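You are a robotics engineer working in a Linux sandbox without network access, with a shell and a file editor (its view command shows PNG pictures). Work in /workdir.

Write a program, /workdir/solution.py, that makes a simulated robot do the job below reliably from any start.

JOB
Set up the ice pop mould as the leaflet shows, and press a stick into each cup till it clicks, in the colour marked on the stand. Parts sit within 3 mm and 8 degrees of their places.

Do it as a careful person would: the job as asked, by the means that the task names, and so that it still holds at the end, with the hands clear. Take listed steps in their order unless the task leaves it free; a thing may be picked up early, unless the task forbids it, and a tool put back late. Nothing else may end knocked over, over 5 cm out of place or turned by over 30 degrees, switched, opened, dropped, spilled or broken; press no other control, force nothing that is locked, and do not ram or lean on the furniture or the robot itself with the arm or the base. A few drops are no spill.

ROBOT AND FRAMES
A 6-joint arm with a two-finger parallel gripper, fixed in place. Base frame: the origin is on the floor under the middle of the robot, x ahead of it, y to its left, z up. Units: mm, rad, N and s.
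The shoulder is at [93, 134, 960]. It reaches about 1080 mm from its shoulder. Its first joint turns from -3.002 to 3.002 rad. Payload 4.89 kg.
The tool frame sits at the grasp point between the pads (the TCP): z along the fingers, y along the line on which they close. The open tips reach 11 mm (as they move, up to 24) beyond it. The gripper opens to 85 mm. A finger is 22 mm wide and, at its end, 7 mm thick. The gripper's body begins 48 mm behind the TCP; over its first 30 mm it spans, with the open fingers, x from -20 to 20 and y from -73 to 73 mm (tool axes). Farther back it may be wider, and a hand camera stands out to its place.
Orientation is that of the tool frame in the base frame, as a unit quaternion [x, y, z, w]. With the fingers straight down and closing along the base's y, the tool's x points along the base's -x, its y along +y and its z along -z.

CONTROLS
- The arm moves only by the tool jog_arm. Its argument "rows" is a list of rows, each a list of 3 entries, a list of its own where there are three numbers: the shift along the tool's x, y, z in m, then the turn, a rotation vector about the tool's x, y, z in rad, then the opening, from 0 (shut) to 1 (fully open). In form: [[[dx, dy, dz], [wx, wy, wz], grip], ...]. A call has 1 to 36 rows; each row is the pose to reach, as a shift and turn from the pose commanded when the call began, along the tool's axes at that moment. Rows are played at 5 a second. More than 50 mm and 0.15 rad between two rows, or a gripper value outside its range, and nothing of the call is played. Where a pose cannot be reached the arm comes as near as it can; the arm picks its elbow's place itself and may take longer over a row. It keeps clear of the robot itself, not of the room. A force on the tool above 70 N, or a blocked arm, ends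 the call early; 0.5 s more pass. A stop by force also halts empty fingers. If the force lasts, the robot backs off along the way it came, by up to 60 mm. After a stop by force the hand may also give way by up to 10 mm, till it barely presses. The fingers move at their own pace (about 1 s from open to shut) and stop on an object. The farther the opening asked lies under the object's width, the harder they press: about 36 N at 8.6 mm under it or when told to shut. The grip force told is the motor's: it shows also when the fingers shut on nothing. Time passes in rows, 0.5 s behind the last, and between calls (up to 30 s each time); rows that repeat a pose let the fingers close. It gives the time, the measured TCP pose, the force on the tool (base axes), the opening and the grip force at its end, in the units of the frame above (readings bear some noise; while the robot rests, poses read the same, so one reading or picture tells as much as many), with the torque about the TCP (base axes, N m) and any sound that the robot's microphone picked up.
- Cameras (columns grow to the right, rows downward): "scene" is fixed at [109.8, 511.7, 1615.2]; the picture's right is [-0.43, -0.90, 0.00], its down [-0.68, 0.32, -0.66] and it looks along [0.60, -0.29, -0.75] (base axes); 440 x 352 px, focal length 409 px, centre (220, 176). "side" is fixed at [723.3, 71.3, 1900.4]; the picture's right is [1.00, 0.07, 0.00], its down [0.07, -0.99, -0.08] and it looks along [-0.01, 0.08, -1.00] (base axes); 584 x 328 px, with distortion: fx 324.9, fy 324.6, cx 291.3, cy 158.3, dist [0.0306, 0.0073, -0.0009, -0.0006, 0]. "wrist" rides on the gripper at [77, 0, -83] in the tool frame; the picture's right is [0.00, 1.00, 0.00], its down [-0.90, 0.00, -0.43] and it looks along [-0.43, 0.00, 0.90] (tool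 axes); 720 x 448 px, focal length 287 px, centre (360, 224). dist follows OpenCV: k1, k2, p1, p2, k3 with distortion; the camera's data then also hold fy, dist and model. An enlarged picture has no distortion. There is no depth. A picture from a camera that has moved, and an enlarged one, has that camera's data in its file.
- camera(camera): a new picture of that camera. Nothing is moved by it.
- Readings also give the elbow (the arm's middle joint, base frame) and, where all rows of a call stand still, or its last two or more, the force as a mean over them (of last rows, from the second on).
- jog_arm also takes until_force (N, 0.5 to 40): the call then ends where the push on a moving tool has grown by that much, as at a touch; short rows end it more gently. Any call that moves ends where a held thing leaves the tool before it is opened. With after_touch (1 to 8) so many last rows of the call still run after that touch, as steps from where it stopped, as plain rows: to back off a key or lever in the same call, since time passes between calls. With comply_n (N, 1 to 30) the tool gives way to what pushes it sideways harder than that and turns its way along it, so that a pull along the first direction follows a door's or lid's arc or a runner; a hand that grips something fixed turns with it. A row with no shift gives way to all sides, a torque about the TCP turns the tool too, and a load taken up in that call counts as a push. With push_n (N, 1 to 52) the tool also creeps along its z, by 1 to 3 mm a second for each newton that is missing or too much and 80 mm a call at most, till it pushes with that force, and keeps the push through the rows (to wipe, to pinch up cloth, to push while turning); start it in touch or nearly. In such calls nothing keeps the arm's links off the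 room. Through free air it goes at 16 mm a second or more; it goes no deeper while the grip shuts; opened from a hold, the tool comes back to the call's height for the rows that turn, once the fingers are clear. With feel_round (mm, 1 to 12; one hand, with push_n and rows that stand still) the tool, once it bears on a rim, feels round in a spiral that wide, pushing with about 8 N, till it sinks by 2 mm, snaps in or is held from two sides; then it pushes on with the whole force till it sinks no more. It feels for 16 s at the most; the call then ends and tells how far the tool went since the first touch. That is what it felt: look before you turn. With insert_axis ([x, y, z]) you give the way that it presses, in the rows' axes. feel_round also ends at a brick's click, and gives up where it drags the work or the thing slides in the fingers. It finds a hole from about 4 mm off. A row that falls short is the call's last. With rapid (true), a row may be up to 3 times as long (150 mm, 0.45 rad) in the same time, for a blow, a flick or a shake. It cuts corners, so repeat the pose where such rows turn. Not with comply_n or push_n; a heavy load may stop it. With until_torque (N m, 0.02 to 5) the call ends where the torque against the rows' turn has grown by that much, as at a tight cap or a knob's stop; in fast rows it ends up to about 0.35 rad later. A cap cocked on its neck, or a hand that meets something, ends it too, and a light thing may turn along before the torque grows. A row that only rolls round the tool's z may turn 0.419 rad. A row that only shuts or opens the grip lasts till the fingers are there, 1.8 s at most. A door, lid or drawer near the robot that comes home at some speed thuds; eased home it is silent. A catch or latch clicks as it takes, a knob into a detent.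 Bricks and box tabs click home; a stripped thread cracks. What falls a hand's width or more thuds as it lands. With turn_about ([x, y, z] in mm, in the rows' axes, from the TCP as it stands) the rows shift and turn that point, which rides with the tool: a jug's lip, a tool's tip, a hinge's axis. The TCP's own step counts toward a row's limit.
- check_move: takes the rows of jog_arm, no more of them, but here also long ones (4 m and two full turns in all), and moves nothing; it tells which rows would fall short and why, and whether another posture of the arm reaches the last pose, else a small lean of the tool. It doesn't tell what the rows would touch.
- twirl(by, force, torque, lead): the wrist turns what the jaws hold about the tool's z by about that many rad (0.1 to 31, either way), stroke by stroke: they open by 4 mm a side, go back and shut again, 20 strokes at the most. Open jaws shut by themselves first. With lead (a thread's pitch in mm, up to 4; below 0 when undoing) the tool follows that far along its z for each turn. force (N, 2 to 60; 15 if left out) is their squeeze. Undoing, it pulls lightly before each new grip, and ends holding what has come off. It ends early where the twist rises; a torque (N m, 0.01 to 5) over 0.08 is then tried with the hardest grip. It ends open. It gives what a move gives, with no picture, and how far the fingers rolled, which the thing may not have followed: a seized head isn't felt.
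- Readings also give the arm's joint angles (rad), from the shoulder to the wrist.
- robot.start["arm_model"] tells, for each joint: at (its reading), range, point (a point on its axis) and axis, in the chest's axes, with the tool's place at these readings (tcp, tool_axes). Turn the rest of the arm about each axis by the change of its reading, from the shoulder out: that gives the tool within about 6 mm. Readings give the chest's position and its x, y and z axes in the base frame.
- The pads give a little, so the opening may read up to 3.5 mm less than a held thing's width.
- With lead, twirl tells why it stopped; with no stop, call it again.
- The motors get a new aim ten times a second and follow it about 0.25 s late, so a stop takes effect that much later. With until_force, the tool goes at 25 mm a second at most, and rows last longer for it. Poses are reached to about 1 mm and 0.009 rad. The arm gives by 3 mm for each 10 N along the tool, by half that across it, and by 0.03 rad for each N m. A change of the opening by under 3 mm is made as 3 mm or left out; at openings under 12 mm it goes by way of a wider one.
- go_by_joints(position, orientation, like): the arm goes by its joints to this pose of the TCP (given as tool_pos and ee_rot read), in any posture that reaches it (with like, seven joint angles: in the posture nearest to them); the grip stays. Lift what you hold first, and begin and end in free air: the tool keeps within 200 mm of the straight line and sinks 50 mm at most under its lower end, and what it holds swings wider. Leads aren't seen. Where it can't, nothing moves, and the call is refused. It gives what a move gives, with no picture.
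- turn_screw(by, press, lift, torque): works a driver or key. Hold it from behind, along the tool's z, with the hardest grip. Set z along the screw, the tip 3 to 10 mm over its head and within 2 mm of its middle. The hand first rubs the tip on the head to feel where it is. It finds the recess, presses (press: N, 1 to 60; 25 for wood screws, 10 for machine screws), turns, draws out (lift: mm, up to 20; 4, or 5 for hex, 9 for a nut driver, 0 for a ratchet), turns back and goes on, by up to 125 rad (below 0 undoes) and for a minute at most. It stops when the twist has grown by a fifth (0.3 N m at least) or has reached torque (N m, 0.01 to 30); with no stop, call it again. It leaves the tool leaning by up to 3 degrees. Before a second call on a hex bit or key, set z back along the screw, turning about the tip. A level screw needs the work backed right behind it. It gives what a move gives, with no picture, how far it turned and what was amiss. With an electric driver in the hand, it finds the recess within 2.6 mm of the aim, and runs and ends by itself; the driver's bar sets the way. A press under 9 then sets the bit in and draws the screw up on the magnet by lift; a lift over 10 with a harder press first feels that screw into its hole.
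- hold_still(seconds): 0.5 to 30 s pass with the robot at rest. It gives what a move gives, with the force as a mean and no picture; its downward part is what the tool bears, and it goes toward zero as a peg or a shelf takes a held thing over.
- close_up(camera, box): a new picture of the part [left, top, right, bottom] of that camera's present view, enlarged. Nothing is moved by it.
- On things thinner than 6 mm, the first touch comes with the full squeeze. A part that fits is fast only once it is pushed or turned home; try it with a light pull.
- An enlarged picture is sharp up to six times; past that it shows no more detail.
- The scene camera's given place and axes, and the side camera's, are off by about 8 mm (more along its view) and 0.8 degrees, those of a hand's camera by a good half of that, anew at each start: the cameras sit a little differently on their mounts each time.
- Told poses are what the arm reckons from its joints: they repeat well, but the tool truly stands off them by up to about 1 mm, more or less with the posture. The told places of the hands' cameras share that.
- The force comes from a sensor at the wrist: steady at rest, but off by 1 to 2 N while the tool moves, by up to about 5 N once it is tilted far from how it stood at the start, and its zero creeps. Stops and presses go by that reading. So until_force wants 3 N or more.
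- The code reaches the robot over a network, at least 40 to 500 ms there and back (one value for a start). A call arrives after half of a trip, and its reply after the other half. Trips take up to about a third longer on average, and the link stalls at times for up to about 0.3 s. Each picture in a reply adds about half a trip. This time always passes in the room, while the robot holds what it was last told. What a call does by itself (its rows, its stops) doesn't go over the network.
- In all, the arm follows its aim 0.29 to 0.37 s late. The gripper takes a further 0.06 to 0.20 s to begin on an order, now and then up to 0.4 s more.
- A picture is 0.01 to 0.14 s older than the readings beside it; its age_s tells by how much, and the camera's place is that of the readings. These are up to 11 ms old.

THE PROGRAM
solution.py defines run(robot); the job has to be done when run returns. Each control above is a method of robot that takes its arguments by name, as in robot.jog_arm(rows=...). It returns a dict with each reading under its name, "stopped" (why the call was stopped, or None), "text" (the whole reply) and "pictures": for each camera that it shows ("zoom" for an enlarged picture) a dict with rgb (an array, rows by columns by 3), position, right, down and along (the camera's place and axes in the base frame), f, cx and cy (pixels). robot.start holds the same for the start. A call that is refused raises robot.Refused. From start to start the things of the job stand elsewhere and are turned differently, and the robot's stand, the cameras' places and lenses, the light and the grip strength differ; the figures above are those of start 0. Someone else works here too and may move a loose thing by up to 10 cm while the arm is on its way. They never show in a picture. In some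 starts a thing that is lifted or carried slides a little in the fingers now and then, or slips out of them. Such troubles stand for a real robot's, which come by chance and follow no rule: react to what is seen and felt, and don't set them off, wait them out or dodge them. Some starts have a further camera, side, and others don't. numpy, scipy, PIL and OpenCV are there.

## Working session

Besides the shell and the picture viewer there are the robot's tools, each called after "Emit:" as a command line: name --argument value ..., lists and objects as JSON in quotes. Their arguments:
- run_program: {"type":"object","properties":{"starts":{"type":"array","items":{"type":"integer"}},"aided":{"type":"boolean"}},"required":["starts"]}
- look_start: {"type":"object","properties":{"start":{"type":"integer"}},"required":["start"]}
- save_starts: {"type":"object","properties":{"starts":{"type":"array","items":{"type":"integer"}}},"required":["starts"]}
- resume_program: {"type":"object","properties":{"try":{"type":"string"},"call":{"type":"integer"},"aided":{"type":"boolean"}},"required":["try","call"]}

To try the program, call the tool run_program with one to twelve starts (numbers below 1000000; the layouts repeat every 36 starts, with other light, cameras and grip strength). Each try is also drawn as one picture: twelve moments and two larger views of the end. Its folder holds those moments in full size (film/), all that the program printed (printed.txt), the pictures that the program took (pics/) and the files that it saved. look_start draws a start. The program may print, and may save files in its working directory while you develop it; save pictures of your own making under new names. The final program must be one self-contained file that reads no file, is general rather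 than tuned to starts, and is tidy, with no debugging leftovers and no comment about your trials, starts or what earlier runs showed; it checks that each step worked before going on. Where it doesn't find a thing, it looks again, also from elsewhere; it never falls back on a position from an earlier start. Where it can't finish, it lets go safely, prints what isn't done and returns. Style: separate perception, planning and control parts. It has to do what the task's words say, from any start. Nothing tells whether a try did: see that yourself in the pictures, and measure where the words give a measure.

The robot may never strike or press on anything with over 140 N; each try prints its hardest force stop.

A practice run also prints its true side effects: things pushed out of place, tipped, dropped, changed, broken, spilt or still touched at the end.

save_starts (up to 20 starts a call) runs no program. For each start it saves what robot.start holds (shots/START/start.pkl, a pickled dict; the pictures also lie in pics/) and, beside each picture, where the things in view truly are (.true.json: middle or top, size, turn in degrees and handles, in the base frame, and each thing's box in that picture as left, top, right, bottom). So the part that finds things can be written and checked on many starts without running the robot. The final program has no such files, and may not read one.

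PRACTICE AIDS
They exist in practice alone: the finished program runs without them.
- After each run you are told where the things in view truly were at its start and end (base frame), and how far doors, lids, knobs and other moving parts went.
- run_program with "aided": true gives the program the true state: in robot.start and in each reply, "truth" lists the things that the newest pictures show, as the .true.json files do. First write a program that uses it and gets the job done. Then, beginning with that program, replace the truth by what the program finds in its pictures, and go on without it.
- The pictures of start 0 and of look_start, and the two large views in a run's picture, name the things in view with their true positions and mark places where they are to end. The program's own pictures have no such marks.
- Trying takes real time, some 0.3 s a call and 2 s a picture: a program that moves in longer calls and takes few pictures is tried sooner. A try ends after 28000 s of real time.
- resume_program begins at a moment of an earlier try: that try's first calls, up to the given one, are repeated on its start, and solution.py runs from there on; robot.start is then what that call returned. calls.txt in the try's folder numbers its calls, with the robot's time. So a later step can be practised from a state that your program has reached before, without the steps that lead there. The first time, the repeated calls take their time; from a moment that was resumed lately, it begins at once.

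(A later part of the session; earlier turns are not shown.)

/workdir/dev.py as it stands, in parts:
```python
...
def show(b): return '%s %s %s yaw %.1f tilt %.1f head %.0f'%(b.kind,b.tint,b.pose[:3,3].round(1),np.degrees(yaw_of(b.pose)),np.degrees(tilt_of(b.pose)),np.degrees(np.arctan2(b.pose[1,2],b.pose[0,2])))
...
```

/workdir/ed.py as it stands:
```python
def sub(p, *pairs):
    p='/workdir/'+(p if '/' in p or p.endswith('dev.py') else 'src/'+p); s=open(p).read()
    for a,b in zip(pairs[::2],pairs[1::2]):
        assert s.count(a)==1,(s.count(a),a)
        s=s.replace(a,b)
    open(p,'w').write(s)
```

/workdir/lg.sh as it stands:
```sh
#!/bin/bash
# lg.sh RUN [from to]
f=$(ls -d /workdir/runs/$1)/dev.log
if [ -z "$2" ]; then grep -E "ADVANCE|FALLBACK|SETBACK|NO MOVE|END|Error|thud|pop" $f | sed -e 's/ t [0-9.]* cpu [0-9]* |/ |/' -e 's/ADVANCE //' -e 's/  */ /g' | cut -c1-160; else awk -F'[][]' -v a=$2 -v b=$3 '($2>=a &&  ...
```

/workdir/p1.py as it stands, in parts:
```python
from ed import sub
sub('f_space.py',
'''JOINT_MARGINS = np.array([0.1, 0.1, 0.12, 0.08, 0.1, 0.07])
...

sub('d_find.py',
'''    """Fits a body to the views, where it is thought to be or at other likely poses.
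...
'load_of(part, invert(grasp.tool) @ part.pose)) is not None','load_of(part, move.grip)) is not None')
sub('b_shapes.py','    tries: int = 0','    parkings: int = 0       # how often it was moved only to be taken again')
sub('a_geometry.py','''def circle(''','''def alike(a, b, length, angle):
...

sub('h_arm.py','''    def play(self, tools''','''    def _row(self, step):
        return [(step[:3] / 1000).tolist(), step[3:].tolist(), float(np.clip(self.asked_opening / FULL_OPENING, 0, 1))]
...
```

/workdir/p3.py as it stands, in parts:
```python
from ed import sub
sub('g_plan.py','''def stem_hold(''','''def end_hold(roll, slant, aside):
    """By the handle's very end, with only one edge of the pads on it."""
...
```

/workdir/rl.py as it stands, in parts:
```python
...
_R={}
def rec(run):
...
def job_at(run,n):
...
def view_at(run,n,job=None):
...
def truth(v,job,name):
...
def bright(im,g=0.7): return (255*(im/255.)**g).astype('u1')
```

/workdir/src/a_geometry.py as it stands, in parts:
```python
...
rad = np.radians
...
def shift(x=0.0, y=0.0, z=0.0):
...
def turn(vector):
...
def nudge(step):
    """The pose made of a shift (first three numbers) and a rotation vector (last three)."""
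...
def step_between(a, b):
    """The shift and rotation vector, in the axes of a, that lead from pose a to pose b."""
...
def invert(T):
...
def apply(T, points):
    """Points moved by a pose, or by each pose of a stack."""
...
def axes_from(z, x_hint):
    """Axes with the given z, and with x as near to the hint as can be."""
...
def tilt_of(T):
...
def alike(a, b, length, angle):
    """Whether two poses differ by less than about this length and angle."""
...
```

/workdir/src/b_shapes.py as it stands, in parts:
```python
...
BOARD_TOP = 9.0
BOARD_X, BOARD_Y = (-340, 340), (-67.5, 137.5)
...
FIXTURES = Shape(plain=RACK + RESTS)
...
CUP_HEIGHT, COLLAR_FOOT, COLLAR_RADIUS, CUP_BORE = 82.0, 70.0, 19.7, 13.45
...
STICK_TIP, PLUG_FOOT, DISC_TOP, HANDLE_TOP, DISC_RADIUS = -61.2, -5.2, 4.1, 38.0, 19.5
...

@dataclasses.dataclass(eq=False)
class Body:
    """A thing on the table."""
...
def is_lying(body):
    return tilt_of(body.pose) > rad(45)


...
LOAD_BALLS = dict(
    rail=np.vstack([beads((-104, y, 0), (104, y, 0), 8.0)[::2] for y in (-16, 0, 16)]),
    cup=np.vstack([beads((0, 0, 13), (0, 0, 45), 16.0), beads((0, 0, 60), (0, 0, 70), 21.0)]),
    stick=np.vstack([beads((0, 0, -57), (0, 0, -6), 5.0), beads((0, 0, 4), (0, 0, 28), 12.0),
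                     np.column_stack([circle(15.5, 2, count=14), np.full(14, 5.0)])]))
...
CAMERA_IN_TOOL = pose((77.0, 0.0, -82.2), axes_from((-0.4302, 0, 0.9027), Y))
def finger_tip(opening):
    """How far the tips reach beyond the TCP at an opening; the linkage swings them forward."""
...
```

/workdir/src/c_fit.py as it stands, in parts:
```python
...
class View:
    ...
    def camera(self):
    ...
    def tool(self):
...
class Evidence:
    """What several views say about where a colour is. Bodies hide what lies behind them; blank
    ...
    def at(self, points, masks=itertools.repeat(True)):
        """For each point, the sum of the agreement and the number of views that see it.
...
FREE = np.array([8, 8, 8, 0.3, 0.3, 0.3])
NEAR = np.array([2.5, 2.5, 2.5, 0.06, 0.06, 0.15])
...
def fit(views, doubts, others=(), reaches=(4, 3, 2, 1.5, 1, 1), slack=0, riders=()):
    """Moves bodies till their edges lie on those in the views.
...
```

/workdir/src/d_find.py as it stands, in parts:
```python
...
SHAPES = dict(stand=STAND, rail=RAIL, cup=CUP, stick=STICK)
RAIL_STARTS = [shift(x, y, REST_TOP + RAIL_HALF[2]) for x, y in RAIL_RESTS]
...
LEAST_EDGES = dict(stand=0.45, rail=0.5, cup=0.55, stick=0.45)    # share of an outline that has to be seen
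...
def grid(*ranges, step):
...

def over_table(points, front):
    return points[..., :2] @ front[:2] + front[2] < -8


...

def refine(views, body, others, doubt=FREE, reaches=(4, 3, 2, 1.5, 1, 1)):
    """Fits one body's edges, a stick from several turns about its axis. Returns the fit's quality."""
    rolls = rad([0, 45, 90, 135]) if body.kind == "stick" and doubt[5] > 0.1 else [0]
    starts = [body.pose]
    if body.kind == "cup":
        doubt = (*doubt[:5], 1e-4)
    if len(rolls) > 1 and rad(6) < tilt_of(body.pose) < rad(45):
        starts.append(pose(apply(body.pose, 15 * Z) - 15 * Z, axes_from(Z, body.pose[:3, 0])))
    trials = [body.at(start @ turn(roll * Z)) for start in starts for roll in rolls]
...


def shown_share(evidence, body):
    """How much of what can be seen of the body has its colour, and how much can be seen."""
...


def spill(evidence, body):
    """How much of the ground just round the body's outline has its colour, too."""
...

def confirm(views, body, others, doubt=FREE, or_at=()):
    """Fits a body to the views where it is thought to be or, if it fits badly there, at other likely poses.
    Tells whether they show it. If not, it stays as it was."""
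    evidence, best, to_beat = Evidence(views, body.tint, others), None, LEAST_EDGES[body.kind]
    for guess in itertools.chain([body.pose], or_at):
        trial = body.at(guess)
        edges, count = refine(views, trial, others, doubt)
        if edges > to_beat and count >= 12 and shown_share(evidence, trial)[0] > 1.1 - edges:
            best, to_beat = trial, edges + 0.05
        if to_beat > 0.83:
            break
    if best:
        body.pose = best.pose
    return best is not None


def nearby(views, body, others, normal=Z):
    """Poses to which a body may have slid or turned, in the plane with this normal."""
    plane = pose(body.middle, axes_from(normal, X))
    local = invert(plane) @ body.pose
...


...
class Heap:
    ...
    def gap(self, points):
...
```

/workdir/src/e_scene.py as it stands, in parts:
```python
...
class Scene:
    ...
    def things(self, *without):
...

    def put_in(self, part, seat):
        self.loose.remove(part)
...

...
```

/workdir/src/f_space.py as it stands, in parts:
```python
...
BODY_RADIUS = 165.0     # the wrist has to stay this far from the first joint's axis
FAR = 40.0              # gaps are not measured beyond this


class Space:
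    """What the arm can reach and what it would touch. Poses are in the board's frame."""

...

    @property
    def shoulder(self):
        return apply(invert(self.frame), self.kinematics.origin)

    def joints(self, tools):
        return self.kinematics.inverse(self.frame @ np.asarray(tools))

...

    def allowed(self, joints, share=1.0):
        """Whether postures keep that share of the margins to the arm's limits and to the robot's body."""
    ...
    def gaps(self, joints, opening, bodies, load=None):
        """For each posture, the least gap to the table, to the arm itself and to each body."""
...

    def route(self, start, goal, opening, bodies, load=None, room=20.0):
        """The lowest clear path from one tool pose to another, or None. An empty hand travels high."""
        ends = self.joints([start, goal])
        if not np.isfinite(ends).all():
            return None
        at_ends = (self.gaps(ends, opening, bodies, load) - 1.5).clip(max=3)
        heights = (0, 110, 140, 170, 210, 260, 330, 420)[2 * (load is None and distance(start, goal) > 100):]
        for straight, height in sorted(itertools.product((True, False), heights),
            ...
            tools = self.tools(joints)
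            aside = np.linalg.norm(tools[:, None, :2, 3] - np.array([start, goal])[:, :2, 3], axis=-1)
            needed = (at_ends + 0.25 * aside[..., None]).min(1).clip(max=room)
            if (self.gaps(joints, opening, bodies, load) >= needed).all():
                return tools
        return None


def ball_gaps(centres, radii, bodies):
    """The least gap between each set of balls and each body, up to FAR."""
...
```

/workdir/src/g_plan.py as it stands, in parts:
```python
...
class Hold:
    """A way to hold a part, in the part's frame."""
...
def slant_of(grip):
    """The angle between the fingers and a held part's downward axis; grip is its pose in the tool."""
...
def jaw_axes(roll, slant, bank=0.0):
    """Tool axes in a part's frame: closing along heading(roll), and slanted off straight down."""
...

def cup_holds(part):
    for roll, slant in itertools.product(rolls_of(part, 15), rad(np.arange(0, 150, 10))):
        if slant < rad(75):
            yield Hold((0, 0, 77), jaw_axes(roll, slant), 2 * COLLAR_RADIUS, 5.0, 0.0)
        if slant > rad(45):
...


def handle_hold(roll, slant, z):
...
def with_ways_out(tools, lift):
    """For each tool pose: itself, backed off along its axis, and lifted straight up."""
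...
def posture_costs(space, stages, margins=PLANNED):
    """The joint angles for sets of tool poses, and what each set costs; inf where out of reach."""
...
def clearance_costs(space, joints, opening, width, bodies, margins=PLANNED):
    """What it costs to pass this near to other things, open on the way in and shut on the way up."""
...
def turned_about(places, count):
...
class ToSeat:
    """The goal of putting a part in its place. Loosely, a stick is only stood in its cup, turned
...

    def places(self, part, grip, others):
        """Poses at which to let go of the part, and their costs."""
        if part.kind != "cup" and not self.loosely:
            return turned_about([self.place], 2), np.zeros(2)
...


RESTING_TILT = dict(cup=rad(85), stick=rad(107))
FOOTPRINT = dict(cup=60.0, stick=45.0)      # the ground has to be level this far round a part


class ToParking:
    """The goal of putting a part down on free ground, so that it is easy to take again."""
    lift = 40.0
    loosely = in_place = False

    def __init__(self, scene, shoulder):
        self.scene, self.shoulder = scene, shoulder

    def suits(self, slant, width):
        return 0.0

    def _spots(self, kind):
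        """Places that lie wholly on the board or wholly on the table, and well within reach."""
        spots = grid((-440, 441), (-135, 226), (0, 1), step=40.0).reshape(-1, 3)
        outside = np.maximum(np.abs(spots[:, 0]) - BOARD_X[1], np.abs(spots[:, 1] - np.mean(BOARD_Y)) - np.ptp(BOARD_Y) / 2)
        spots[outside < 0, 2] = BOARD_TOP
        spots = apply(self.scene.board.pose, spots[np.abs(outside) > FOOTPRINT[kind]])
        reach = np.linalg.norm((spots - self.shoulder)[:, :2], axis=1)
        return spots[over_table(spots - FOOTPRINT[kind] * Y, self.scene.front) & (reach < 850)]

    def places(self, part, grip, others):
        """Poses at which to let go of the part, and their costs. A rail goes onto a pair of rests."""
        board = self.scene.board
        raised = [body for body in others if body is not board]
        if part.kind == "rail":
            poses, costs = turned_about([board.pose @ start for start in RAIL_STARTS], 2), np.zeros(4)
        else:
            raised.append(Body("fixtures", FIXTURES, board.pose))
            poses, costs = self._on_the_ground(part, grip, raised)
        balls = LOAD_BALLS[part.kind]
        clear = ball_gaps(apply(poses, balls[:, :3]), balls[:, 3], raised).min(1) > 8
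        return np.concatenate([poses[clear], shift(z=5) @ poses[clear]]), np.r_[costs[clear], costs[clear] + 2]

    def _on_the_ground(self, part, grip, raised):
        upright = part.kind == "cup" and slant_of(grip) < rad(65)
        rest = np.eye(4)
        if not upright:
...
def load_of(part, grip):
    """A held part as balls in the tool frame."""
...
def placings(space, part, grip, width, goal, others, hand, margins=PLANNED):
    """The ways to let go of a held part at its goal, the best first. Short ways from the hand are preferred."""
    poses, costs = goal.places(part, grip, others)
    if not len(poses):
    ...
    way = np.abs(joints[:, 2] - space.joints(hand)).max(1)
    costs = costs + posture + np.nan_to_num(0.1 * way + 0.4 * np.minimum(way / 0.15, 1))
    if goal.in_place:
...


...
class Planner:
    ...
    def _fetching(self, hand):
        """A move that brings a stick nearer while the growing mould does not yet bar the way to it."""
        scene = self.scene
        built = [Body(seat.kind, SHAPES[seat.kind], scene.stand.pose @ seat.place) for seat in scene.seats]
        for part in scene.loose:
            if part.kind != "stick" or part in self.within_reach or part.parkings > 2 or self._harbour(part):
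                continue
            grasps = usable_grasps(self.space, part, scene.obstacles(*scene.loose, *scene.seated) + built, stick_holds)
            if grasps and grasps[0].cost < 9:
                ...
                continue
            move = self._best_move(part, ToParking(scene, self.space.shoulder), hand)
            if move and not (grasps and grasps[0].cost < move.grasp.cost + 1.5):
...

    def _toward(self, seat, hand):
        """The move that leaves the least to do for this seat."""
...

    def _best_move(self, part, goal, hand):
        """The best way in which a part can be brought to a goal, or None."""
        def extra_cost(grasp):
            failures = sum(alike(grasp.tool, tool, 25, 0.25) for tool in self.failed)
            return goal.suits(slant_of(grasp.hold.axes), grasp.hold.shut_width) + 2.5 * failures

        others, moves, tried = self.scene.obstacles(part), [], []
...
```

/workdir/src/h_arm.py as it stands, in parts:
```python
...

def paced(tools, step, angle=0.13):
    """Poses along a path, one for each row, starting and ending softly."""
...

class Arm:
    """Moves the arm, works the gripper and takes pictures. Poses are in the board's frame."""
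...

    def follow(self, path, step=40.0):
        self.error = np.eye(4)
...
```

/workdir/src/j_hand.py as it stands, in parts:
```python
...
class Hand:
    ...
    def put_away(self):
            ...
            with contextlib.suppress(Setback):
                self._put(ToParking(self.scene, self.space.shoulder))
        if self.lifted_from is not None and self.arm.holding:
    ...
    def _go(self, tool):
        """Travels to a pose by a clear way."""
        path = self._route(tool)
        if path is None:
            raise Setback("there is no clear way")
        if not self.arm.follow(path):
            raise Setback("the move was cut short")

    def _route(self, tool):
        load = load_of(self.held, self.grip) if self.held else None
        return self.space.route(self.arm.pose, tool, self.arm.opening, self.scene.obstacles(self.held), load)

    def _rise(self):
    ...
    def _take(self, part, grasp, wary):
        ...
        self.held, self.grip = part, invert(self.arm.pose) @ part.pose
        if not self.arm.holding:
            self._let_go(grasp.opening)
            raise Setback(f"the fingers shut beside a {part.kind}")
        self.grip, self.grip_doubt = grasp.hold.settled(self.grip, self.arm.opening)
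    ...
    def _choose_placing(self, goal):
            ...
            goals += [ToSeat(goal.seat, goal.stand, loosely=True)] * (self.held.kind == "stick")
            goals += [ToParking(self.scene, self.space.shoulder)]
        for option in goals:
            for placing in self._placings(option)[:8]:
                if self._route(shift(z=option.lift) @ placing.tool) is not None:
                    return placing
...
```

```bash
cd /workdir && ./lg.sh 024_start15 205 280 | grep -E "confirm|ADVANCE|SETBACK|SURVEY|SEATED" | cut -c1-150; cat > t18.py <<'E'
exec(open('/workdir/rl.py').read())
run='024_start15'; ims=[[],[]]
for n in (213,216,224,226,235,249,275):
    job=job_at(run,n); v=view_at(run,n,job); sc=job.scene
    ts=[t for t in truth(v,job,'yellow') if t[3]>150]
    if not ts: print(n,'none'); continue
    c=ts[0][1]; part=min([b for b in sc.things() if b.kind=='stick' and b.tint=='yellow'],key=lambda b:np.linalg.norm(b.middle-c)); others=sc.things(part)
    ev=Evidence([v],'yellow',others); print(n,ts[0][1:],show(part))
    for row,P in enumerate((part.pose,part.pose@shift(z=0)@turn(np.pi*X))):
        t=part.at(P); e=refine([v],t,others); print('    ','%.2f/%d'%e,'share %.2f spill %.2f'%(shown_share(ev,t)[0],spill(ev,t)),show(t),t.middle-c)
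        ims[row].append(cv2.resize(draw(v,[t],scale=2,others=others,crop=(c,60)),(200,200)))
cv2.imwrite('/tmp/a.png',bright(np.vstack([np.hstack(r) for r in ims])))
E
OMP_NUM_THREADS=1 python3 t18.py
```

```text
[205] confirm True stick yellow [ 2.7 32.8 181.8] yaw -45.3 tilt 3.6 head -51 moved [ 0.2 0.7 -4.6 0.5 3.8 -0.1] edges 0.78/47 share 0.96/0.62
[207] confirm True stick yellow [ -0.3 34.7 183. ] yaw -45.5 tilt 1.3 head 131 moved [-2.6 -0.1 -3.8 0. -1.5 -0.2] edges 0.85/67 share 0.98/0.69
[213] confirm True stick yellow [ 30.1 8.4 118.8] yaw 93.8 tilt 14.6 head 147 moved [ 37.8 3.5 -18.9 -16.1 -10.2 138.9] edges 0.89/74 share 0.90/0.81
[213] ADVANCE back middle stick cpu 95 | stick yellow [ 30.1 8.4 118.8] yaw 93.8 tilt 14.6 head 147 -> ToSeat cost 0.2+1.2 w 12/26 slant 0 lean 15/0
[216] confirm True stick yellow [30.6 3.1 93.4] yaw -128.6 tilt 3.8 head -160 moved [ -1.4 5.1 -25.4 -8.2 -14.1 135.6] edges 0.78/94 share 0.99/1.00
[216] SETBACK the stick lies otherwise than it seemed
[216] ADVANCE back middle stick cpu 100 | stick yellow [30.6 3.1 93.4] yaw -128.6 tilt 3.8 head -160 -> ToSeat cost 1.6+0.6 w 12/26 slant 7 lean 11/7
[219] confirm True stick yellow [30.9 3.7 93. ] yaw -133.2 tilt 2.5 head 160 moved [-0.7 -0.2 -0.4 0.4 -2.5 -4.5] edges 0.67/83 share 0.91/0.83
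[224] confirm True stick yellow [ 30.5 3.6 163.3] yaw -133.4 tilt 2.3 head 160 moved [ 0. -0.1 0.1 0.1 0.1 -0.2] edges 0.46/104 share 0.83/0.71
[226] confirm True stick yellow [ 1.4 33.8 178. ] yaw 179.8 tilt 0.3 head -107 moved [ 0.6 -0.2 1. -0.4 0.5 -0.2] edges 0.48/107 share 0.66/0.74
[235] confirm True stick yellow [ 1.9 34.9 104.5] yaw -178.9 tilt 1.6 head -63 moved [-1.1 -1.8 1.2 -1.4 -0.6 1.1] edges 0.70/91 share 0.93/0.67
[235] ADVANCE back middle stick cpu 107 | stick yellow [ 1.9 34.9 104.5] yaw -178.9 tilt 1.6 head -63 -> ToSeat in place cost 0.4+0.5 w 12/26 slant 0 
[238] confirm True stick yellow [ 0.5 34.9 105.7] yaw 176.9 tilt 1.9 head 117 moved [ 1.4 -0. 1.1 3.1 1.6 -4.2] edges 0.72/94 share 0.93/0.74
[249] confirm True stick yellow [ 0.6 34.2 105.5] yaw -91.8 tilt 1.7 head 158 moved [ 0.6 -1.1 4.1 1.3 0.8 88. ] edges 0.81/36 share 0.84/0.19
[250] ADVANCE back middle stick cpu 111 | stick yellow [ 0.6 34.2 105.5] yaw -91.8 tilt 1.7 head 158 -> ToSeat in place cost 0.3+0.6 w 12/26 slant 0 l
[253] confirm True stick yellow [ 0.3 34.2 106. ] yaw -95.1 tilt 1.6 head 58 moved [-0.1 -0.2 0.5 -2.4 -0.8 -3.4] edges 0.70/94 share 0.99/0.74
[264] confirm True stick yellow [ 0.1 32.6 105.5] yaw -43.2 tilt 0.7 head 55 moved [ 0.5 1.9 4.8 0.2 -1. 136.8] edges 0.62/38 share 0.53/0.43
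[265] ADVANCE back middle stick cpu 117 | stick yellow [ 0.1 32.6 105.5] yaw -43.2 tilt 0.7 head 55 -> ToSeat in place cost 0.3+0.6 w 12/26 slant 0 le
[268] confirm True stick yellow [ -0.2 32.5 105.7] yaw -46.9 tilt 2.3 head -124 moved [-0.2 -0.2 0.2 2.9 0.6 -3.8] edges 0.66/98 share 0.90/0.71
[275] confirm True stick yellow [ 0.2 32.9 106.4] yaw 88.4 tilt 3.1 head 13 moved [-0.7 -0.1 0.7 1.8 2.9 88.4] edges 0.65/83 share 0.84/0.76
[275] ADVANCE back middle stick cpu 122 | stick yellow [ 0.2 32.9 106.4] yaw 88.4 tilt 3.1 head 13 -> ToSeat in place cost 0.3+0.6 w 12/26 slant 0 lea
[278] confirm True stick yellow [ -0.1 32.6 106.8] yaw 92.6 tilt 2.4 head 71 moved [-0.3 0.3 0.4 -2.3 1.6 4.1] edges 0.73/88 share 0.99/0.76
213 (array([ 31.9,   2.7, 109.3]), 125.0, 180) stick yellow [  1.   32.8 137.7] yaw -45 tilt 0.1 head 22
     0.42/98 share 0.02 spill 0.13 stick yellow [  3.   33.  132.1] yaw 96 tilt 5.3 head 148 [-28.01  29.72  11.22]
     0.57/129 share 0.02 spill 0.07 stick yellow [  0.2  32.3 113.2] yaw -135 tilt 178.8 head -81 [-31.75  29.89  15.54]
216 (array([ 31.9,   2.7, 109.3]), 125.0, 180) stick yellow [ 30.1   8.4 118.8] yaw 94 tilt 14.6 head 147
     0.39/97 share 0.63 spill 0.23 stick yellow [ 31.4   7.9 115.5] yaw 143 tilt 14.6 head 143 [ 1.9   3.43 -5.07]
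     0.31/132 share 0.61 spill 0.27 stick yellow [ 31.1   9.9 111.7] yaw 1 tilt 164.3 head -37 [-3.34  9.07 13.57]
224 (array([ 30.5,   2.7, 180.3]), 126.0, 178) stick yellow [30.9  3.7 93. ] yaw -133 tilt 2.5 head 160
     0.19/95 share 0.17 spill 0.25 stick yellow [29.3  4.1 92.7] yaw -140 tilt 3.7 head -32 [ -1.82   1.78 -99.16]
     0.20/134 share 0.24 spill 0.24 stick yellow [30.5  3.9 93.2] yaw 135 tilt 178.8 head 72 [ -0.07   0.97 -75.46]
226 (array([  2.9,  33.1, 194.3]), 80.0, 179) stick yellow [ 30.5   3.6 163.3] yaw -133 tilt 2.3 head 160
     0.20/91 share 0.05 spill 0.16 stick yellow [ 30.    3.3 164.4] yaw -53 tilt 3.7 head 178 [ 27.85 -29.85 -41.51]
     0.24/71 share 0.30 spill 0.17 stick yellow [ 30.6   4.  164.3] yaw 92 tilt 179.3 head -48 [ 27.66 -29.04 -18.45]
235 (array([  1.5,  34.5, 121.3]), 81.0, 180) stick yellow [  0.8  33.1 103.3] yaw 180 tilt 0.1 head 43
     0.66/88 share 0.94 spill 0.05 stick yellow [  1.7  35.  104.8] yaw -179 tilt 1.8 head -62 [  0.05   0.78 -28.13]
     0.81/75 share 0.90 spill 0.01 stick yellow [  3.9  35.  100.2] yaw 78 tilt 174.3 head -179 [ 3.61  0.57 -9.57]
249 (array([  0.8,  33.8, 121.3]), 135.0, 180) stick yellow [  1.2  33.  101.4] yaw -180 tilt 0.4 head 131
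     0.76/41 share 0.83 spill 0.02 stick yellow [ -0.2  34.  103.4] yaw -47 tilt 4.1 head 135 [ -0.46  -0.41 -29.47]
     0.91/76 share 0.97 spill 0.02 stick yellow [  0.1  34.9 100.1] yaw 174 tilt 176.1 head -6 [-1.49  1.15 -9.64]
275 (array([  0.8,  32.4, 121.3]), 136.0, 180) stick yellow [  0.8  33.1 105.7] yaw -0 tilt 0.1 head 43
     0.66/83 share 0.83 spill 0.01 stick yellow [ -0.4  33.  107.3] yaw 83 tilt 4.7 head 2 [ -2.15   0.57 -25.59]
     0.92/146 share 0.98 spill 0.00 stick yellow [  1.2  32.7 107.3] yaw -8 tilt 177.7 head -4 [-0.05  0.37 -2.37]
```

```bash
cd /workdir && python3 - <<'E'
from ed import sub
sub('b_shapes.py','''    return tilt_of(body.pose) > rad(45)''','''    return rad(45) < tilt_of(body.pose) < rad(135)''')
s=open('src/d_find.py').read()
a=s.index('def refine('); b=s.index('def shown_share(')
s=s[:a]+'''def refine(views, body, others, doubt=FREE):
    """Fits one body's edges, and returns the fit's quality. A stick that may be turned is tried from several
    turns about its axis and, as it looks much the same from above, on its head as well."""
    turning = body.kind == "stick" and doubt[5] > 0.1
    doubt = (*doubt[:5], 1e-4) if body.kind == "cup" else doubt

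    def best_fit(starts):
        trials = [body.at(start @ turn(roll * Z)) for start in starts for roll in rad([0, 45, 90, 135] if turning else [0])]
        return max(((fit(views, {trial: doubt}, others)[trial], trial.pose) for trial in trials), key=lambda pair: pair[0])

    upright = pose(apply(body.pose, 15 * Z) - 15 * Z, axes_from(Z, body.pose[:3, 0]))
    quality, body.pose = best_fit([body.pose] + [upright] * (turning and rad(6) < tilt_of(body.pose) < rad(45)))
    if turning and quality[0] < 0.8 and not is_lying(body):
        other_quality, other_pose = best_fit([body.pose @ shift(z=DISC_TOP) @ turn(np.pi * X)])
        if other_quality[0] > max(quality[0] + 0.1, 0.75):
            quality, body.pose = other_quality, other_pose
    return quality


'''+s[b:]
a=s.index('def confirm('); b=s.index('def nearby(')
s=s[:a]+'''def confirm(views, body, others, doubt=FREE, or_at=()):
    """Fits a body to the views where it is thought to be or, if it fits badly there, at other likely poses.
    Tells whether they show it. If not, it stays as it was."""
    evidence, best, to_beat = Evidence(views, body.tint, others), None, -np.inf
    for number, guess in enumerate(itertools.chain([body.pose], or_at)):
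        trial = body.at(guess)
        edges, count = refine(views, trial, others, doubt)
        if edges > LEAST_EDGES[body.kind] and count >= 12 and shown_share(evidence, trial)[0] > 1.1 - edges:
            merit = edges - spill(evidence, trial) + 0.15 * np.log(count) - 0.09 * (number > 0)
            if merit > to_beat:
                best, to_beat = trial, merit
            if edges > 0.88 - 0.08 * (number == 0):
                break
    if best:
        body.pose = best.pose
    return best is not None


'''+s[b:]
open('src/d_find.py','w').write(s)

sub('e_scene.py','''    def put_in(self, part, seat):''','''    def as_built(self, *without):
        """The obstacles as they will be when every seat is filled."""
        parts = [Body(seat.kind, SHAPES[seat.kind], self.stand.pose @ seat.place) for seat in self.seats]
        return self.obstacles(*self.seated, *without) + parts

    def put_in(self, part, seat):''')

sub('f_space.py','''    def route(self, start, goal, opening, bodies, load=None, room=20.0):
        """The lowest clear path from one tool pose to another, or None. An empty hand travels high."""
        ends = self.joints([start, goal])
        if not np.isfinite(ends).all():
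            return None
        at_ends = (self.gaps(ends, opening, bodies, load) - 1.5).clip(max=3)
''','''    def route(self, start, goal, opening, bodies, load=None, tight=None):
        """The lowest clear path from one tool pose to another, or None. An empty hand travels high.
        Less room is enough near the tight poses; unless others are given, these are the path's ends."""
        ends, tight = self.joints([start, goal]), np.array(tight or [start, goal])
        if not np.isfinite(ends).all():
            return None
        at_hand = (self.gaps(self.joints(tight), opening, bodies, load) - 1.5).clip(max=3)
''','''            aside = np.linalg.norm(tools[:, None, :2, 3] - np.array([start, goal])[:, :2, 3], axis=-1)
            needed = (at_ends + 0.25 * aside[..., None]).min(1).clip(max=room)
            if (self.gaps(joints, opening, bodies, load) >= needed).all():
                return tools
        return None
''','''            aside = np.linalg.norm(tools[:, None, :2, 3] - tight[:, :2, 3], axis=-1)
            needed = (at_hand + 0.25 * aside[..., None]).min(1).clip(max=ROOM)
            if (self.gaps(joints, opening, bodies, load) >= needed).all():
                return tools
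        return None

    def carrying_route(self, start, goal, opening, bodies, load, front):
        """Of the direct route and those by way of the middle of the table, the one that best keeps
        a held part low and away from the table's edge, or None."""
        paths = [self.route(start, goal, opening, bodies, load)]
        xs = () if alike(start, goal, 60, 0.5) else (start[0, 3], (start[0, 3] + goal[0, 3]) / 2)
        heights = np.arange(min(start[2, 3], goal[2, 3], 200), 260, 15)
        for x, y, like in itertools.product(xs, (40, 130), (start, goal)):
            vias = np.array([pose((x, y, z), like[:3, :3]) for z in heights])
            vias = vias[self.allowed(self.joints(vias))]
            for via in vias[self.gaps(self.joints(vias), opening, bodies, load).min(1) > ROOM + 3][:1]:
                legs = [self.route(a, b, opening, bodies, load, [start, goal]) for a, b in ((start, via), (via, goal))]
                paths.append(None if any(leg is None for leg in legs) else np.concatenate(legs))
        return min((path for path in paths if path is not None), default=None,
                   key=lambda path: fall_risk(path, load, front))


def paced(tools, step, angle=0.13):
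    """Poses along a path, one for each row, starting and ending softly."""
    steps = np.array([step_between(a, b) for a, b in zip(tools, tools[1:])])
    effort = np.maximum(np.linalg.norm(steps[:, :3], axis=1) / step, np.linalg.norm(steps[:, 3:], axis=1) / angle)
    progress = np.r_[0, np.cumsum(effort + 1e-9)]
    count = int(np.ceil(progress[-1]))
    speeds = np.r_[1 / 3, 2 / 3, np.ones(count - 2), 2 / 3, 1 / 3] if count > 2 else np.ones(count)
    places = np.interp(np.cumsum(speeds) / speeds.sum() * progress[-1], progress, np.arange(len(tools)))
    index = np.minimum(places.astype(int), len(steps) - 1)
    return [tools[i] @ nudge(steps[i] * (place - i)) for i, place in zip(index, places)]


def fall_risk(path, load, front):
    """Grows with the time that a held part spends near the table's edge or high over it, and with the path's length."""
    places = apply(np.array(paced(path, CARRY_STEP)), load[:, :3])
    return np.sum(np.exp(-edge_distance(places, front).min(1) / (20 + 0.25 * places[..., 2].min(1))) + 0.03)
''','''FAR = 40.0              # gaps are not measured beyond this
''','''FAR = 40.0              # gaps are not measured beyond this
ROOM = 20.0             # is kept round the hand as it travels
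TRAVEL_STEP, CARRY_STEP = 40.0, 30.0    # the way for one row, empty and with a part
''')
s=open('src/h_arm.py').read(); a=s.index('def paced('); b=s.index('class Arm:'); open('src/h_arm.py','w').write(s[:a]+s[b:])
sub('h_arm.py','def follow(self, path, step=40.0):','def follow(self, path, step=TRAVEL_STEP):')
sub('d_find.py','''def over_table(points, front):
    return points[..., :2] @ front[:2] + front[2] < -8
''','''def edge_distance(points, front):
    return -(points[..., :2] @ front[:2] + front[2])


def over_table(points, front):
    return edge_distance(points, front) > 8
''')

s=open('src/g_plan.py').read(); a=s.index('RESTING_TILT = '); b=s.index('@dataclasses.dataclass\nclass Placing')
s=s[:a]+'''RESTING_TILT = dict(cup=rad(85), stick=rad(107))
FOOTPRINT = dict(cup=60.0, stick=45.0)      # the ground has to be level this far round a part
RETAKES = dict(cup=[collar_hold(-np.pi / 2, rad(slant)) for slant in (35, 60)],
               stick=[handle_hold(-np.pi / 2, rad(slant), 20) for slant in (55, 72)])


class ToParking:
    """The goal of putting a part down on free ground, so that it is easy to take again."""
    lift = 40.0
    loosely = in_place = False

    def __init__(self, space, scene, part):
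        self.space, self.scene, self.part = space, scene, part
        fixtures = [Body("fixtures", FIXTURES, scene.board.pose)] * (part.kind != "rail")
        self.raised = scene.obstacles(part, scene.board) + fixtures

    def suits(self, slant, width):
        return 0.0

    @functools.cached_property
    def _grounds(self):
        """The best level spots, each with several headings, and their costs. A good spot is near the
        part, well within reach, and far from other things and from the table's edge."""
        spots = grid((-440, 441), (-135, 226), (0, 1), step=40.0).reshape(-1, 3)
        outside = np.max(np.abs(spots[:, :2] - (0, np.mean(BOARD_Y))) - (BOARD_X[1], np.ptp(BOARD_Y) / 2), axis=1)
        spots[outside < 0, 2] = BOARD_TOP
        spots = apply(self.scene.board.pose, spots[np.abs(outside) > FOOTPRINT[self.part.kind]])
        reach = np.linalg.norm((spots - self.space.shoulder)[:, :2], axis=1)
        room = np.min([body.gap(spots + 20 * Z) for body in self.raised], axis=0)
        costs = ((130 - room.clip(max=130)) / 40 + (np.maximum(np.abs(reach - 690) - 100, 0) / 50) ** 2
                 + 8 * np.exp(-edge_distance(spots, self.scene.front) / 40)
                 + np.linalg.norm(spots - self.part.middle, axis=1) / 800)
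        best = np.argsort(costs)[:12]
        return turned_about([pose(spot) for spot in spots[best]], 12), np.repeat(costs[best], 12)

    @functools.cached_property
    def _retaking_costs(self):
        """For each of the grounds, what it costs to take the part that lies there in a way that suits its seat."""
        poses, holds = self._grounds[0] @ self._resting(turn(RESTING_TILT[self.part.kind] * Y)), RETAKES[self.part.kind]
        obstacles, least = self.scene.as_built(self.part), np.full(len(poses), 12.0)
        for hold, side in itertools.product(holds, (1, (-1, -1, 1, 1))):
            tools = poses @ pose(hold.point, hold.axes) @ shift(z=3 - finger_tip(hold.width)) * side
            joints, costs = posture_costs(self.space, with_ways_out(tools, self.lift))
            left = np.flatnonzero(costs < least)
            costs[left] += clearance_costs(self.space, joints[left], hold.widest + 14, hold.width, obstacles)
            least = np.minimum(least, costs)
        return least

    def _resting(self, turned):
        return shift(z=-apply(turned, self.part.shape.corners)[:, 2].min()) @ turned

    def places(self, grip):
        """Poses at which to let go of the part, and their costs. A rail goes onto a pair of rests."""
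        kind = self.part.kind
        if kind == "rail":
            poses, costs = turned_about([self.scene.board.pose @ start for start in RAIL_STARTS], 2), np.zeros(4)
        elif kind == "cup" and slant_of(grip) < rad(65):
            poses, costs = self._grounds
        else:
            rolled = turn(RESTING_TILT[kind] * Y) @ turned_about([np.eye(4)], 72)
            poses = self._grounds[0] @ self._resting(rolled[np.argmin((rolled @ invert(grip))[:, 2, 2])])
            costs = self._grounds[1] + self._retaking_costs
        balls = LOAD_BALLS[kind]
        clear = ball_gaps(apply(poses, balls[:, :3]), balls[:, 3], self.raised).min(1) > 8
        return np.concatenate([poses[clear], shift(z=5) @ poses[clear]]), np.r_[costs[clear], costs[clear] + 2]


'''+s[b:]
open('src/g_plan.py','w').write(s)
sub('g_plan.py','''def cup_holds(part):''','''def collar_hold(roll, slant):
    return Hold((0, 0, 77), jaw_axes(roll, slant), 2 * COLLAR_RADIUS, 5.0, 0.0)


def cup_holds(part):''','''            yield Hold((0, 0, 77), jaw_axes(roll, slant), 2 * COLLAR_RADIUS, 5.0, 0.0)''','''            yield collar_hold(roll, slant)''',
'''    def places(self, part, grip, others):
        """Poses at which to let go of the part, and their costs."""
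        if part.kind != "cup" and not self.loosely:''','''    def places(self, grip):
        """Poses at which to let go of the part, and their costs."""
        if self.seat.kind != "cup" and not self.loosely:''',
'goal.places(part, grip, others)','goal.places(grip)',
'np.nan_to_num(0.1 * way + 0.4','np.nan_to_num((0.6 if part.kind == "rail" else 0.2) * way + 0.4',
'''        scene = self.scene
        built = [Body(seat.kind, SHAPES[seat.kind], scene.stand.pose @ seat.place) for seat in scene.seats]
''','''        scene = self.scene
''','scene.obstacles(*scene.loose, *scene.seated) + built, stick_holds)','scene.as_built(*scene.loose), stick_holds)',
'move = self._best_move(part, ToParking(scene, self.space.shoulder), hand)','move = self._best_move(part, ToParking(self.space, scene, part), hand)')
s=open('src/g_plan.py').read(); a=s.index('    def _toward('); b=s.index('    def _best_move(')
s=s[:a]+'''    def _belongs(self, part, seat):
        return part.kind == seat.kind and (part.kind != "stick" or part.tint == self.scene.marks[seat.column])

    def _is_stray(self, part):
        """Whether a loose part lies on the mould, other than as a stick in a cup of its colour."""
        seat, (x, y, _) = self._harbour(part), apply(invert(self.scene.stand.pose), part.middle)
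        return abs(x) < 110 and abs(y) < 66 and not (seat and self._belongs(part, seat))

    def _toward(self, seat, hand):
        """The move that leaves the least to do for this seat. What lies astray on the mould goes first."""
        loose = sorted(self.scene.loose, key=lambda part: (is_lying(part), np.linalg.norm(part.pose[:2, 3])))
        parts = [part for part in loose if self._belongs(part, seat)]
        move = self._best_of(filter(self._is_stray, loose), seat, hand)
        for part in parts:
            if self._harbour(part) is seat:
                return move or self._best_move(part, ToSeat(seat, self.scene.stand, in_place=True), hand)
        return move or self._best_of((part for part in parts if not self._harbour(part)), seat, hand)

    def _best_of(self, parts, seat, hand):
        """The best move for one of the first few parts that can be moved, counting the moves that are left to do."""
        stand, best, least = self.scene.stand, None, np.inf
        for number, part in enumerate(parts):
            if best and number >= 2:
                break
            goals = [(ToSeat(seat, stand), 0.0)] + [(ToSeat(seat, stand, loosely=True), 3.0)] * (part.kind == "stick")
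            goals *= self._belongs(part, seat)
            goals += [(ToParking(self.space, self.scene, part), PARKING_COST[part.kind] + 5 * part.parkings)]
            for goal, rest in goals:
                move = self._best_move(part, goal, hand) if rest + 1.5 < least else None
                if move and move.cost + rest < least:
                    best, least = move, move.cost + rest
        return best

'''+s[b:]
open('src/g_plan.py','w').write(s)
sub('g_plan.py','''@dataclasses.dataclass
class Move:''','''PARKING_COST = dict(rail=3.5, cup=9.0, stick=9.0)


def hides_stem(grip):
    """Whether a held stick's disc hides its stem from the hand's camera."""
    eye = apply(invert(grip), CAMERA_IN_TOOL[:3, 3])
    return np.linalg.norm(eye[:2]) * STICK_TIP / (STICK_TIP - eye[2]) < DISC_RADIUS + 2


@dataclasses.dataclass
class Move:''','''            return goal.suits(slant_of(grasp.hold.axes), grasp.hold.shut_width) + 2.5 * failures
''','''            blind = part.kind == "stick" and not goal.in_place and hides_stem(invert(grasp.tool) @ part.pose)
            return goal.suits(slant_of(grasp.hold.axes), grasp.hold.shut_width) + 2.5 * failures + blind
''')
sub('j_hand.py','self._put(ToParking(self.scene, self.space.shoulder))','self._put(ToParking(self.space, self.scene, self.held))',
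'goals += [ToParking(self.scene, self.space.shoulder)]','goals += [ToParking(self.space, self.scene, self.held)]',
'''        path = self._route(tool)
        if path is None:
            raise Setback("there is no clear way")
        if not self.arm.follow(path):
            raise Setback("the move was cut short")

    def _route(self, tool):
        load = load_of(self.held, self.grip) if self.held else None
        return self.space.route(self.arm.pose, tool, self.arm.opening, self.scene.obstacles(self.held), load)
''','''        way = self._way_to(tool)
        path = self.space.carrying_route(*way, self.scene.front) if self.held else self.space.route(*way)
        if path is None:
            raise Setback("there is no clear way")
        if not self.arm.follow(path, CARRY_STEP if self.held else TRAVEL_STEP):
            raise Setback("the move was cut short")

    def _way_to(self, tool):
        """What has to be known to find a route from here."""
        load = load_of(self.held, self.grip) if self.held else None
        return self.arm.pose, tool, self.arm.opening, self.scene.obstacles(self.held), load
''','if self._route(shift(z=option.lift) @ placing.tool) is not None:','if self.space.route(*self._way_to(shift(z=option.lift) @ placing.tool)) is not None:',
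'''        if not self.arm.holding:
            self._let_go(grasp.opening)
''','''        if not self.arm.holding or self.arm.opening < grasp.hold.narrowest - 4:
            self._let_go(grasp.opening)
''')
sub('g_plan.py','''    @property
    def shut_width(self):''','''    @property
    def narrowest(self):
        return min([self.width] + [width for _, width in self.flats])

    @property
    def shut_width(self):''')
E
cat t_plan.py; OMP_NUM_THREADS=1 python3 t18.py | grep -v "^ .*xx" | cut -c1-140
```

```text
exec(open('/workdir/tl.py').read())
def load(s,seed=0):
    S=pickle.load(open(f'shots/{s}/start.pkl','rb')); sp=Space(S); rnd=np.random.default_rng(s+100*seed); clutter=[]
    if os.path.exists(f'v/found{s}.pkl') and not seed:
        B,filled,bs=pickle.load(open(f'v/found{s}.pkl','rb')); sp.frame=B
        parts=[Body(k,SHAPES[k],P,t) for k,t,P in bs if k in('cup','stick','rail')]
        clutter=[Body('clutter',Shape(plain=[Heap(grid(*AREA,(5,340),step=10.),filled)]),np.eye(4))]
    else:
        T=lay.things(s); o,R,z,L,r=lay.frame(T); yaw=np.arctan2(R[0,1],R[0,0]); sp.frame=shift(*o,z)@turn(yaw*Z); F=invert(sp.frame)
        parts=[Body('rail',RAIL,P,'blue') for P in RAIL_STARTS]
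        for t in T:
            k='cup' if 'cup' in t['name'] else 'stick' if 'stick' in t['name'] else None
            if not k: continue
            y=rad(t['yaw'])-yaw; tl=rad(t['tilt']); roll=0
            if k=='stick' and t['tilt']>45:
                roll=rnd.choice([-1,1])*rad(90 if 109<t['tilt']<114 else 38 if 102<t['tilt']<106 else 0)
                Rm=turn((y+roll)*Z)@turn(tl*Y)@turn(roll*Z)
            else: Rm=turn(y*Z)@turn(tl*Y)
            P=pose(apply(F,t['centre']))@Rm@shift(z=-41 if k=='cup' else 11.5)
            parts.append(Body(k,SHAPES[k],P,'white' if k=='cup' else t['name'].split()[0]))
        cups=[p for p in parts if p.kind=='cup']
        clutter=[Body('clutter',Shape(plain=[box((-500,500),(310,500),(0,300))]),np.eye(4))]
    steps=leaflet_steps(); sc=Scene([x for st in steps for x in st],Body('board',BOARD,np.eye(4),'wood'),Body('stand',STAND,STAND_START,'white'),parts,np.array([0,-1,-180.]))
    sc.clutter=clutter; sc.marks=list(STICK_TINTS)
    return sp,sc,Planner(sp,sc,steps)
lean=lambda T:np.degrees(np.arccos(np.clip(-T[2,2],-1,1)))
def kind_of(g): return '' if g.hold.flats is HANDLE_FLATS else ' stem' if g.hold.flats is STEM_FLATS else ' disc' if g.hold.width<5 else ''
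def sim(s,seed=0):
    sp,sc,pl=load(s,seed); t0=time.process_time(); out=[]; tool=pose((0,0,320),np.diag([-1,1,-1.]))@turn(rad(45)*Z); worst=0
    ncup=sum(p.kind=='cup' for p in sc.loose)
    while pl.open_seats():
        r=pl.next_move(tool)
        if r is None: out.append('FAIL %s %s'%([x.name for x in pl.open_seats()],[show(b) for b in sc.loose if b.kind==pl.open_seats()[0].kind])); break
        seat,m=r; seat.attempts+=1; m.part.parkings+=isinstance(m.goal,ToParking); grip=invert(m.grasp.tool)@m.part.pose
        g='P' if isinstance(m.goal,ToParking) else 'L' if m.goal.loosely else 'F' if m.goal.in_place else 'S'
        if g=='P' and m.part.kind!=seat.kind: g='Pearly'
        out.append('%s%s>%s %.1f+%.1f s%.0f l%.0f/%.0f%s%s'%(m.part.kind[0],m.part.tint[0],g,m.grasp.cost,m.placing.cost,np.degrees(slant_of(grip)),lean(m.grasp.tool),lean(m.placing.tool),kind_of(m.grasp),
            ' %s->%s'%(m.part.pose[:2,3].round().astype(int),m.placing.part[:2,3].round().astype(int)) if g[0]=='P' else ''))
        tool=m.placing.tool@shift(z=-BACK_OFF); j=sp.raised(tool,190)
        if j is not None: tool=sp.tools(j)[0]
        m.part.pose=m.placing.part
        if g in 'SF': sc.put_in(m.part,seat)
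    print('==',s,len(out),'%.0fs'%(time.process_time()-t0),'cups',ncup,' | '.join(o for o in out if '-a' in sys.argv or 'FAIL' in o or '>P' in o or ('-b' in sys.argv and ' s0 ' not in o)),flush=True)
if __name__=='__main__':
  for a in [a for a in sys.argv[1:] if a[0]!='-'] or map(str,range(36)): sim(*map(int,a.split(':')))
213 (array([ 31.9,   2.7, 109.3]), 125.0, 180) stick yellow [  1.   32.8 137.7] yaw -45 tilt 0.1 head 22Traceback (most recent call last):
  File "/workdir/t18.py", line 10, in <module>
    t=part.at(P); e=refine([v],t,others); print('    ','%.2f/%d'%e,'share %.2f spill %.2f'%(shown_share(ev,t)[0],spill(ev,t)),show(t),t.middle-c)
                    ~~~~~~^^^^^^^^^^^^^^
  File "/workdir/src/d_find.py", line 138, in refine
    quality, body.pose = best_fit([body.pose] + [upright] * (turning and rad(6) < tilt_of(body.pose) < rad(45)))
                                                ~~~~~~~~~~^~~~~~~~~~~~~~~~~~~~~~~~~~~~~~~~~~~~~~~~~~~~~~~~~~~~~
TypeError: can't multiply sequence by non-int of type 'numpy.bool'
```

```bash
cd /workdir && python3 - <<'E'
from ed import sub
sub('d_find.py','''    upright = pose(apply(body.pose, 15 * Z) - 15 * Z, axes_from(Z, body.pose[:3, 0]))
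    quality, body.pose = best_fit([body.pose] + [upright] * (turning and rad(6) < tilt_of(body.pose) < rad(45)))
''','''    starts = [body.pose]
    if turning and rad(6) < tilt_of(body.pose) < rad(45):
        starts.append(pose(apply(body.pose, 15 * Z) - 15 * Z, axes_from(Z, body.pose[:3, 0])))
    quality, body.pose = best_fit(starts)
''')
E
cat > t19.py <<'E'
exec(open('/workdir/rl.py').read())
from multiprocessing import Pool
def do(run):
    R=rec(run); n=0; out=[]
    for r in R['rec']:
        if r['name']=='camera' and r['state']:
            job=job_at(run,r['n']); v=view_at(run,r['n'],job); sc=job.scene; F=invert(job.space.frame)
            for part in sc.things():
                if part.kind!='stick' or is_lying(part) or np.linalg.norm(part.middle-v.tool[:3,3])>95: continue
                if part is job.hand.held: continue
                ts=[t for t in truth(v,job,part.tint+' pop') if np.linalg.norm(t[1]-part.middle)<35]
                if not ts: continue
                others=sc.things(part); b=part.at(part.pose); ok=confirm([v],b,others,NEAR,nearby([v],b,others)); n+=1
                if not ok or abs(np.degrees(tilt_of(b.pose))-ts[0][3])>10 or ts[0][3]>90: out.append((run,r['n'],ok,show(b),ts[0][1:]))
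    _R.clear(); return n,out
if __name__=='__main__':
    res=Pool(2).map(do,[d.split('/')[1] for d in sorted(glob.glob('runs/024_*'))],1)
    print(sum(r[0] for r in res))
    for r in res:
        for o in r[1]: print(*o)
E
time OMP_NUM_THREADS=1 python3 t19.py
```

```text
126
024_start11 229 False stick green [239.7 -43.4  76.9] yaw 3 tilt 1.1 head -36 (array([241.5, -43.6,  65.6]), -45.0, 0)
024_start15 216 True stick yellow [30.6  3.1 93.4] yaw -129 tilt 3.8 head -160 (array([ 31.9,   2.7, 109.3]), 125.0, 180)
024_start15 249 True stick yellow [ -1.5  35.1 107.6] yaw 175 tilt 178.6 head -2 (array([  0.8,  33.8, 121.3]), 135.0, 180)
024_start15 264 True stick yellow [  0.2  33.1 108.7] yaw -88 tilt 179.7 head -7 (array([  0.8,  32.4, 121.3]), 50.0, 180)
024_start19 225 True stick red [-52.3  25.9 113.5] yaw 122 tilt 2.5 head -48 (array([-53. ,  28.8, 102.3]), -104.0, 13)
024_start6 483 False stick yellow [  1.2  32.2 105.1] yaw -0 tilt 0.1 head 40 (array([ 2.1, 32.4, 93.7]), -45.0, 0)
real	1m8.707s
user	2m3.155s
sys	0m3.682s
```

```bash
cd /workdir && ./lg.sh 024_start11 228 230; ./lg.sh 024_start6 481 484; ./lg.sh 024_start19 224 226; (OMP_NUM_THREADS=1 python3 t_plan.py 10 2 6 > /tmp/p1.txt 2>&1 & OMP_NUM_THREADS=1 python3 t_plan.py 12 14 19 > /tmp/p2.txt 2>&1; wait); cat /tmp/p1.txt /tmp/p2.txt
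```

```text
[228] jog 7 { 10.0} [ 222.4 -116.6 73.5] F [ 0.4 3.1 -0.4] op 12.0 ff 28.6 
[229] confirm True stick yellow [ 200.5 -121.9 59.7] yaw -25.2 tilt 103.8 head 24 moved [ 0.2 0.3 -0.3 0.2 3.2 0.8] edges 0.95/144 share 0.93/0.79
[481] jog 3 {} [ 58.4 -31.6 134.2] F [-0.8 -0.4 0.5] op 20.7 ff 0.0 
[482] jog 8 { 10.0} [ 58.5 -31.6 133.8] F [-0.7 -0.6 1.1] op 20.7 ff 0.4 stopped in row 2: force
[483] confirm True stick green [ 57. -31.8 104. ] yaw 179.7 tilt 0.2 head -132 moved [ 0.9 -0.2 0.3 -0.1 0.4 -0.2] edges 0.91/62 share 0.98/0.48
[483] SEATED front right stick
[483] mould True [0.2 0.5 8.6] yaw -0.13
[483] follow [0.6 0.3 8.8]
[224] jog 8 { 10.0} [-29.1 -11. 175.1] F [-0.4 -0.6 -1.3] op 20.7 ff 0.1 
[225] confirm True stick red [-52.3 25.9 113.5] yaw 122.0 tilt 2.5 head -48 moved [-7.2 0.4 1.2 0.5 -2.5 1.2] edges 0.75/65 share 0.92/0.69
[226] ADVANCE back left stick cpu 102 | stick red [-52.3 25.9 113.5] yaw 122.0 tilt 2.5 head -48 -> ToSeat in place cost 0.1+1.1 w 12/26 slant 0 lean 3/0
== 10 22 82s cups 6 sr>P 0.6+1.9 s120 l13/13 [117 181]->[-440  145] | sg>P 2.8+2.1 s105 l15/2 stem [ 288 -115]->[-440  105] | sr>P 2.8+2.2 s120 l19/13 stem [358 -72]->[-440  105] | sg>P 3.5+2.1 s90 l30/17 stem [336 -11]->[-40 185]
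== 2 20 72s cups 6 sr>Pearly 8.9+5.1 s156 l53/49 stem [362  19]->[-440   65] | sg>Pearly 5.5+3.5 s96 l41/11 stem [254 182]->[-320  225] | sy>P 2.2+1.7 s112 l15/6 [   7 -114]->[-440   25] | sg>P 4.3+2.2 s90 l23/17 disc [268 -83]->[-440   25]
== 6 21 107s cups 6 sr>P 1.1+2.1 s98 l17/9 [ 316 -101]->[-440   65] | sg>P 2.8+2.0 s105 l29/2 stem [205 -95]->[-440   65] | sr>P 3.9+2.2 s82 l24/25 stem [186 165]->[-440  145] | sg>P 3.0+2.6 s135 l26/28 stem [397 -28]->[-440   25] | FAIL ['front middle stick'] ['stick yellow [ 35.9 -80.4  19.4] yaw -100 tilt 93.0 head 80']
== 12 20 64s cups 6 sg>Pearly 9.1+6.1 s156 l60/49 stem [375  92]->[-160  185] | sr>P 2.7+2.1 s112 l29/5 stem [225 -93]->[-440   25] | sy>P 0.9+2.0 s98 l17/9 [ 112 -133]->[-440   25] | sg>P 6.7+2.6 s90 l49/17 stem [423  28]->[-440   25]
== 14 25 94s cups 6 sg>Pearly 7.8+4.3 s78 l30/29 disc [368   3]->[-440  145] | rb>P 6.5+3.0 s41 l41/40 [225 102]->[-225  102] | sr>P 3.0+5.4 s53 l52/55 [239  -8]->[-400  -15] | sr>P 2.6+2.2 s105 l15/2 stem [ 342 -104]->[-440   25] | sy>P 2.0+2.0 s120 l10/13 [  62 -128]->[-400  -15] | sg>P 2.6+2.0 s105 l15/2 stem [ 205 -114]->[-400  -15]
== 19 23 94s cups 6 sr>Pearly 4.9+3.2 s90 l41/17 disc [227 175]->[-440   65] | rb>P 6.3+2.3 s41 l41/40 [225 102]->[-225  102] | sy>P 1.8+1.9 s112 l15/5 [  41 -115]->[-400  -15] | sr>P 0.2+2.1 s97 l9/10 [ 251 -126]->[-440   25] | sy>P 2.1+1.9 s112 l15/6 [ 137 -110]->[-400  -15] | sg>P 2.8+2.2 s113 l29/5 stem [ 357 -100]->[-400  -15]
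```

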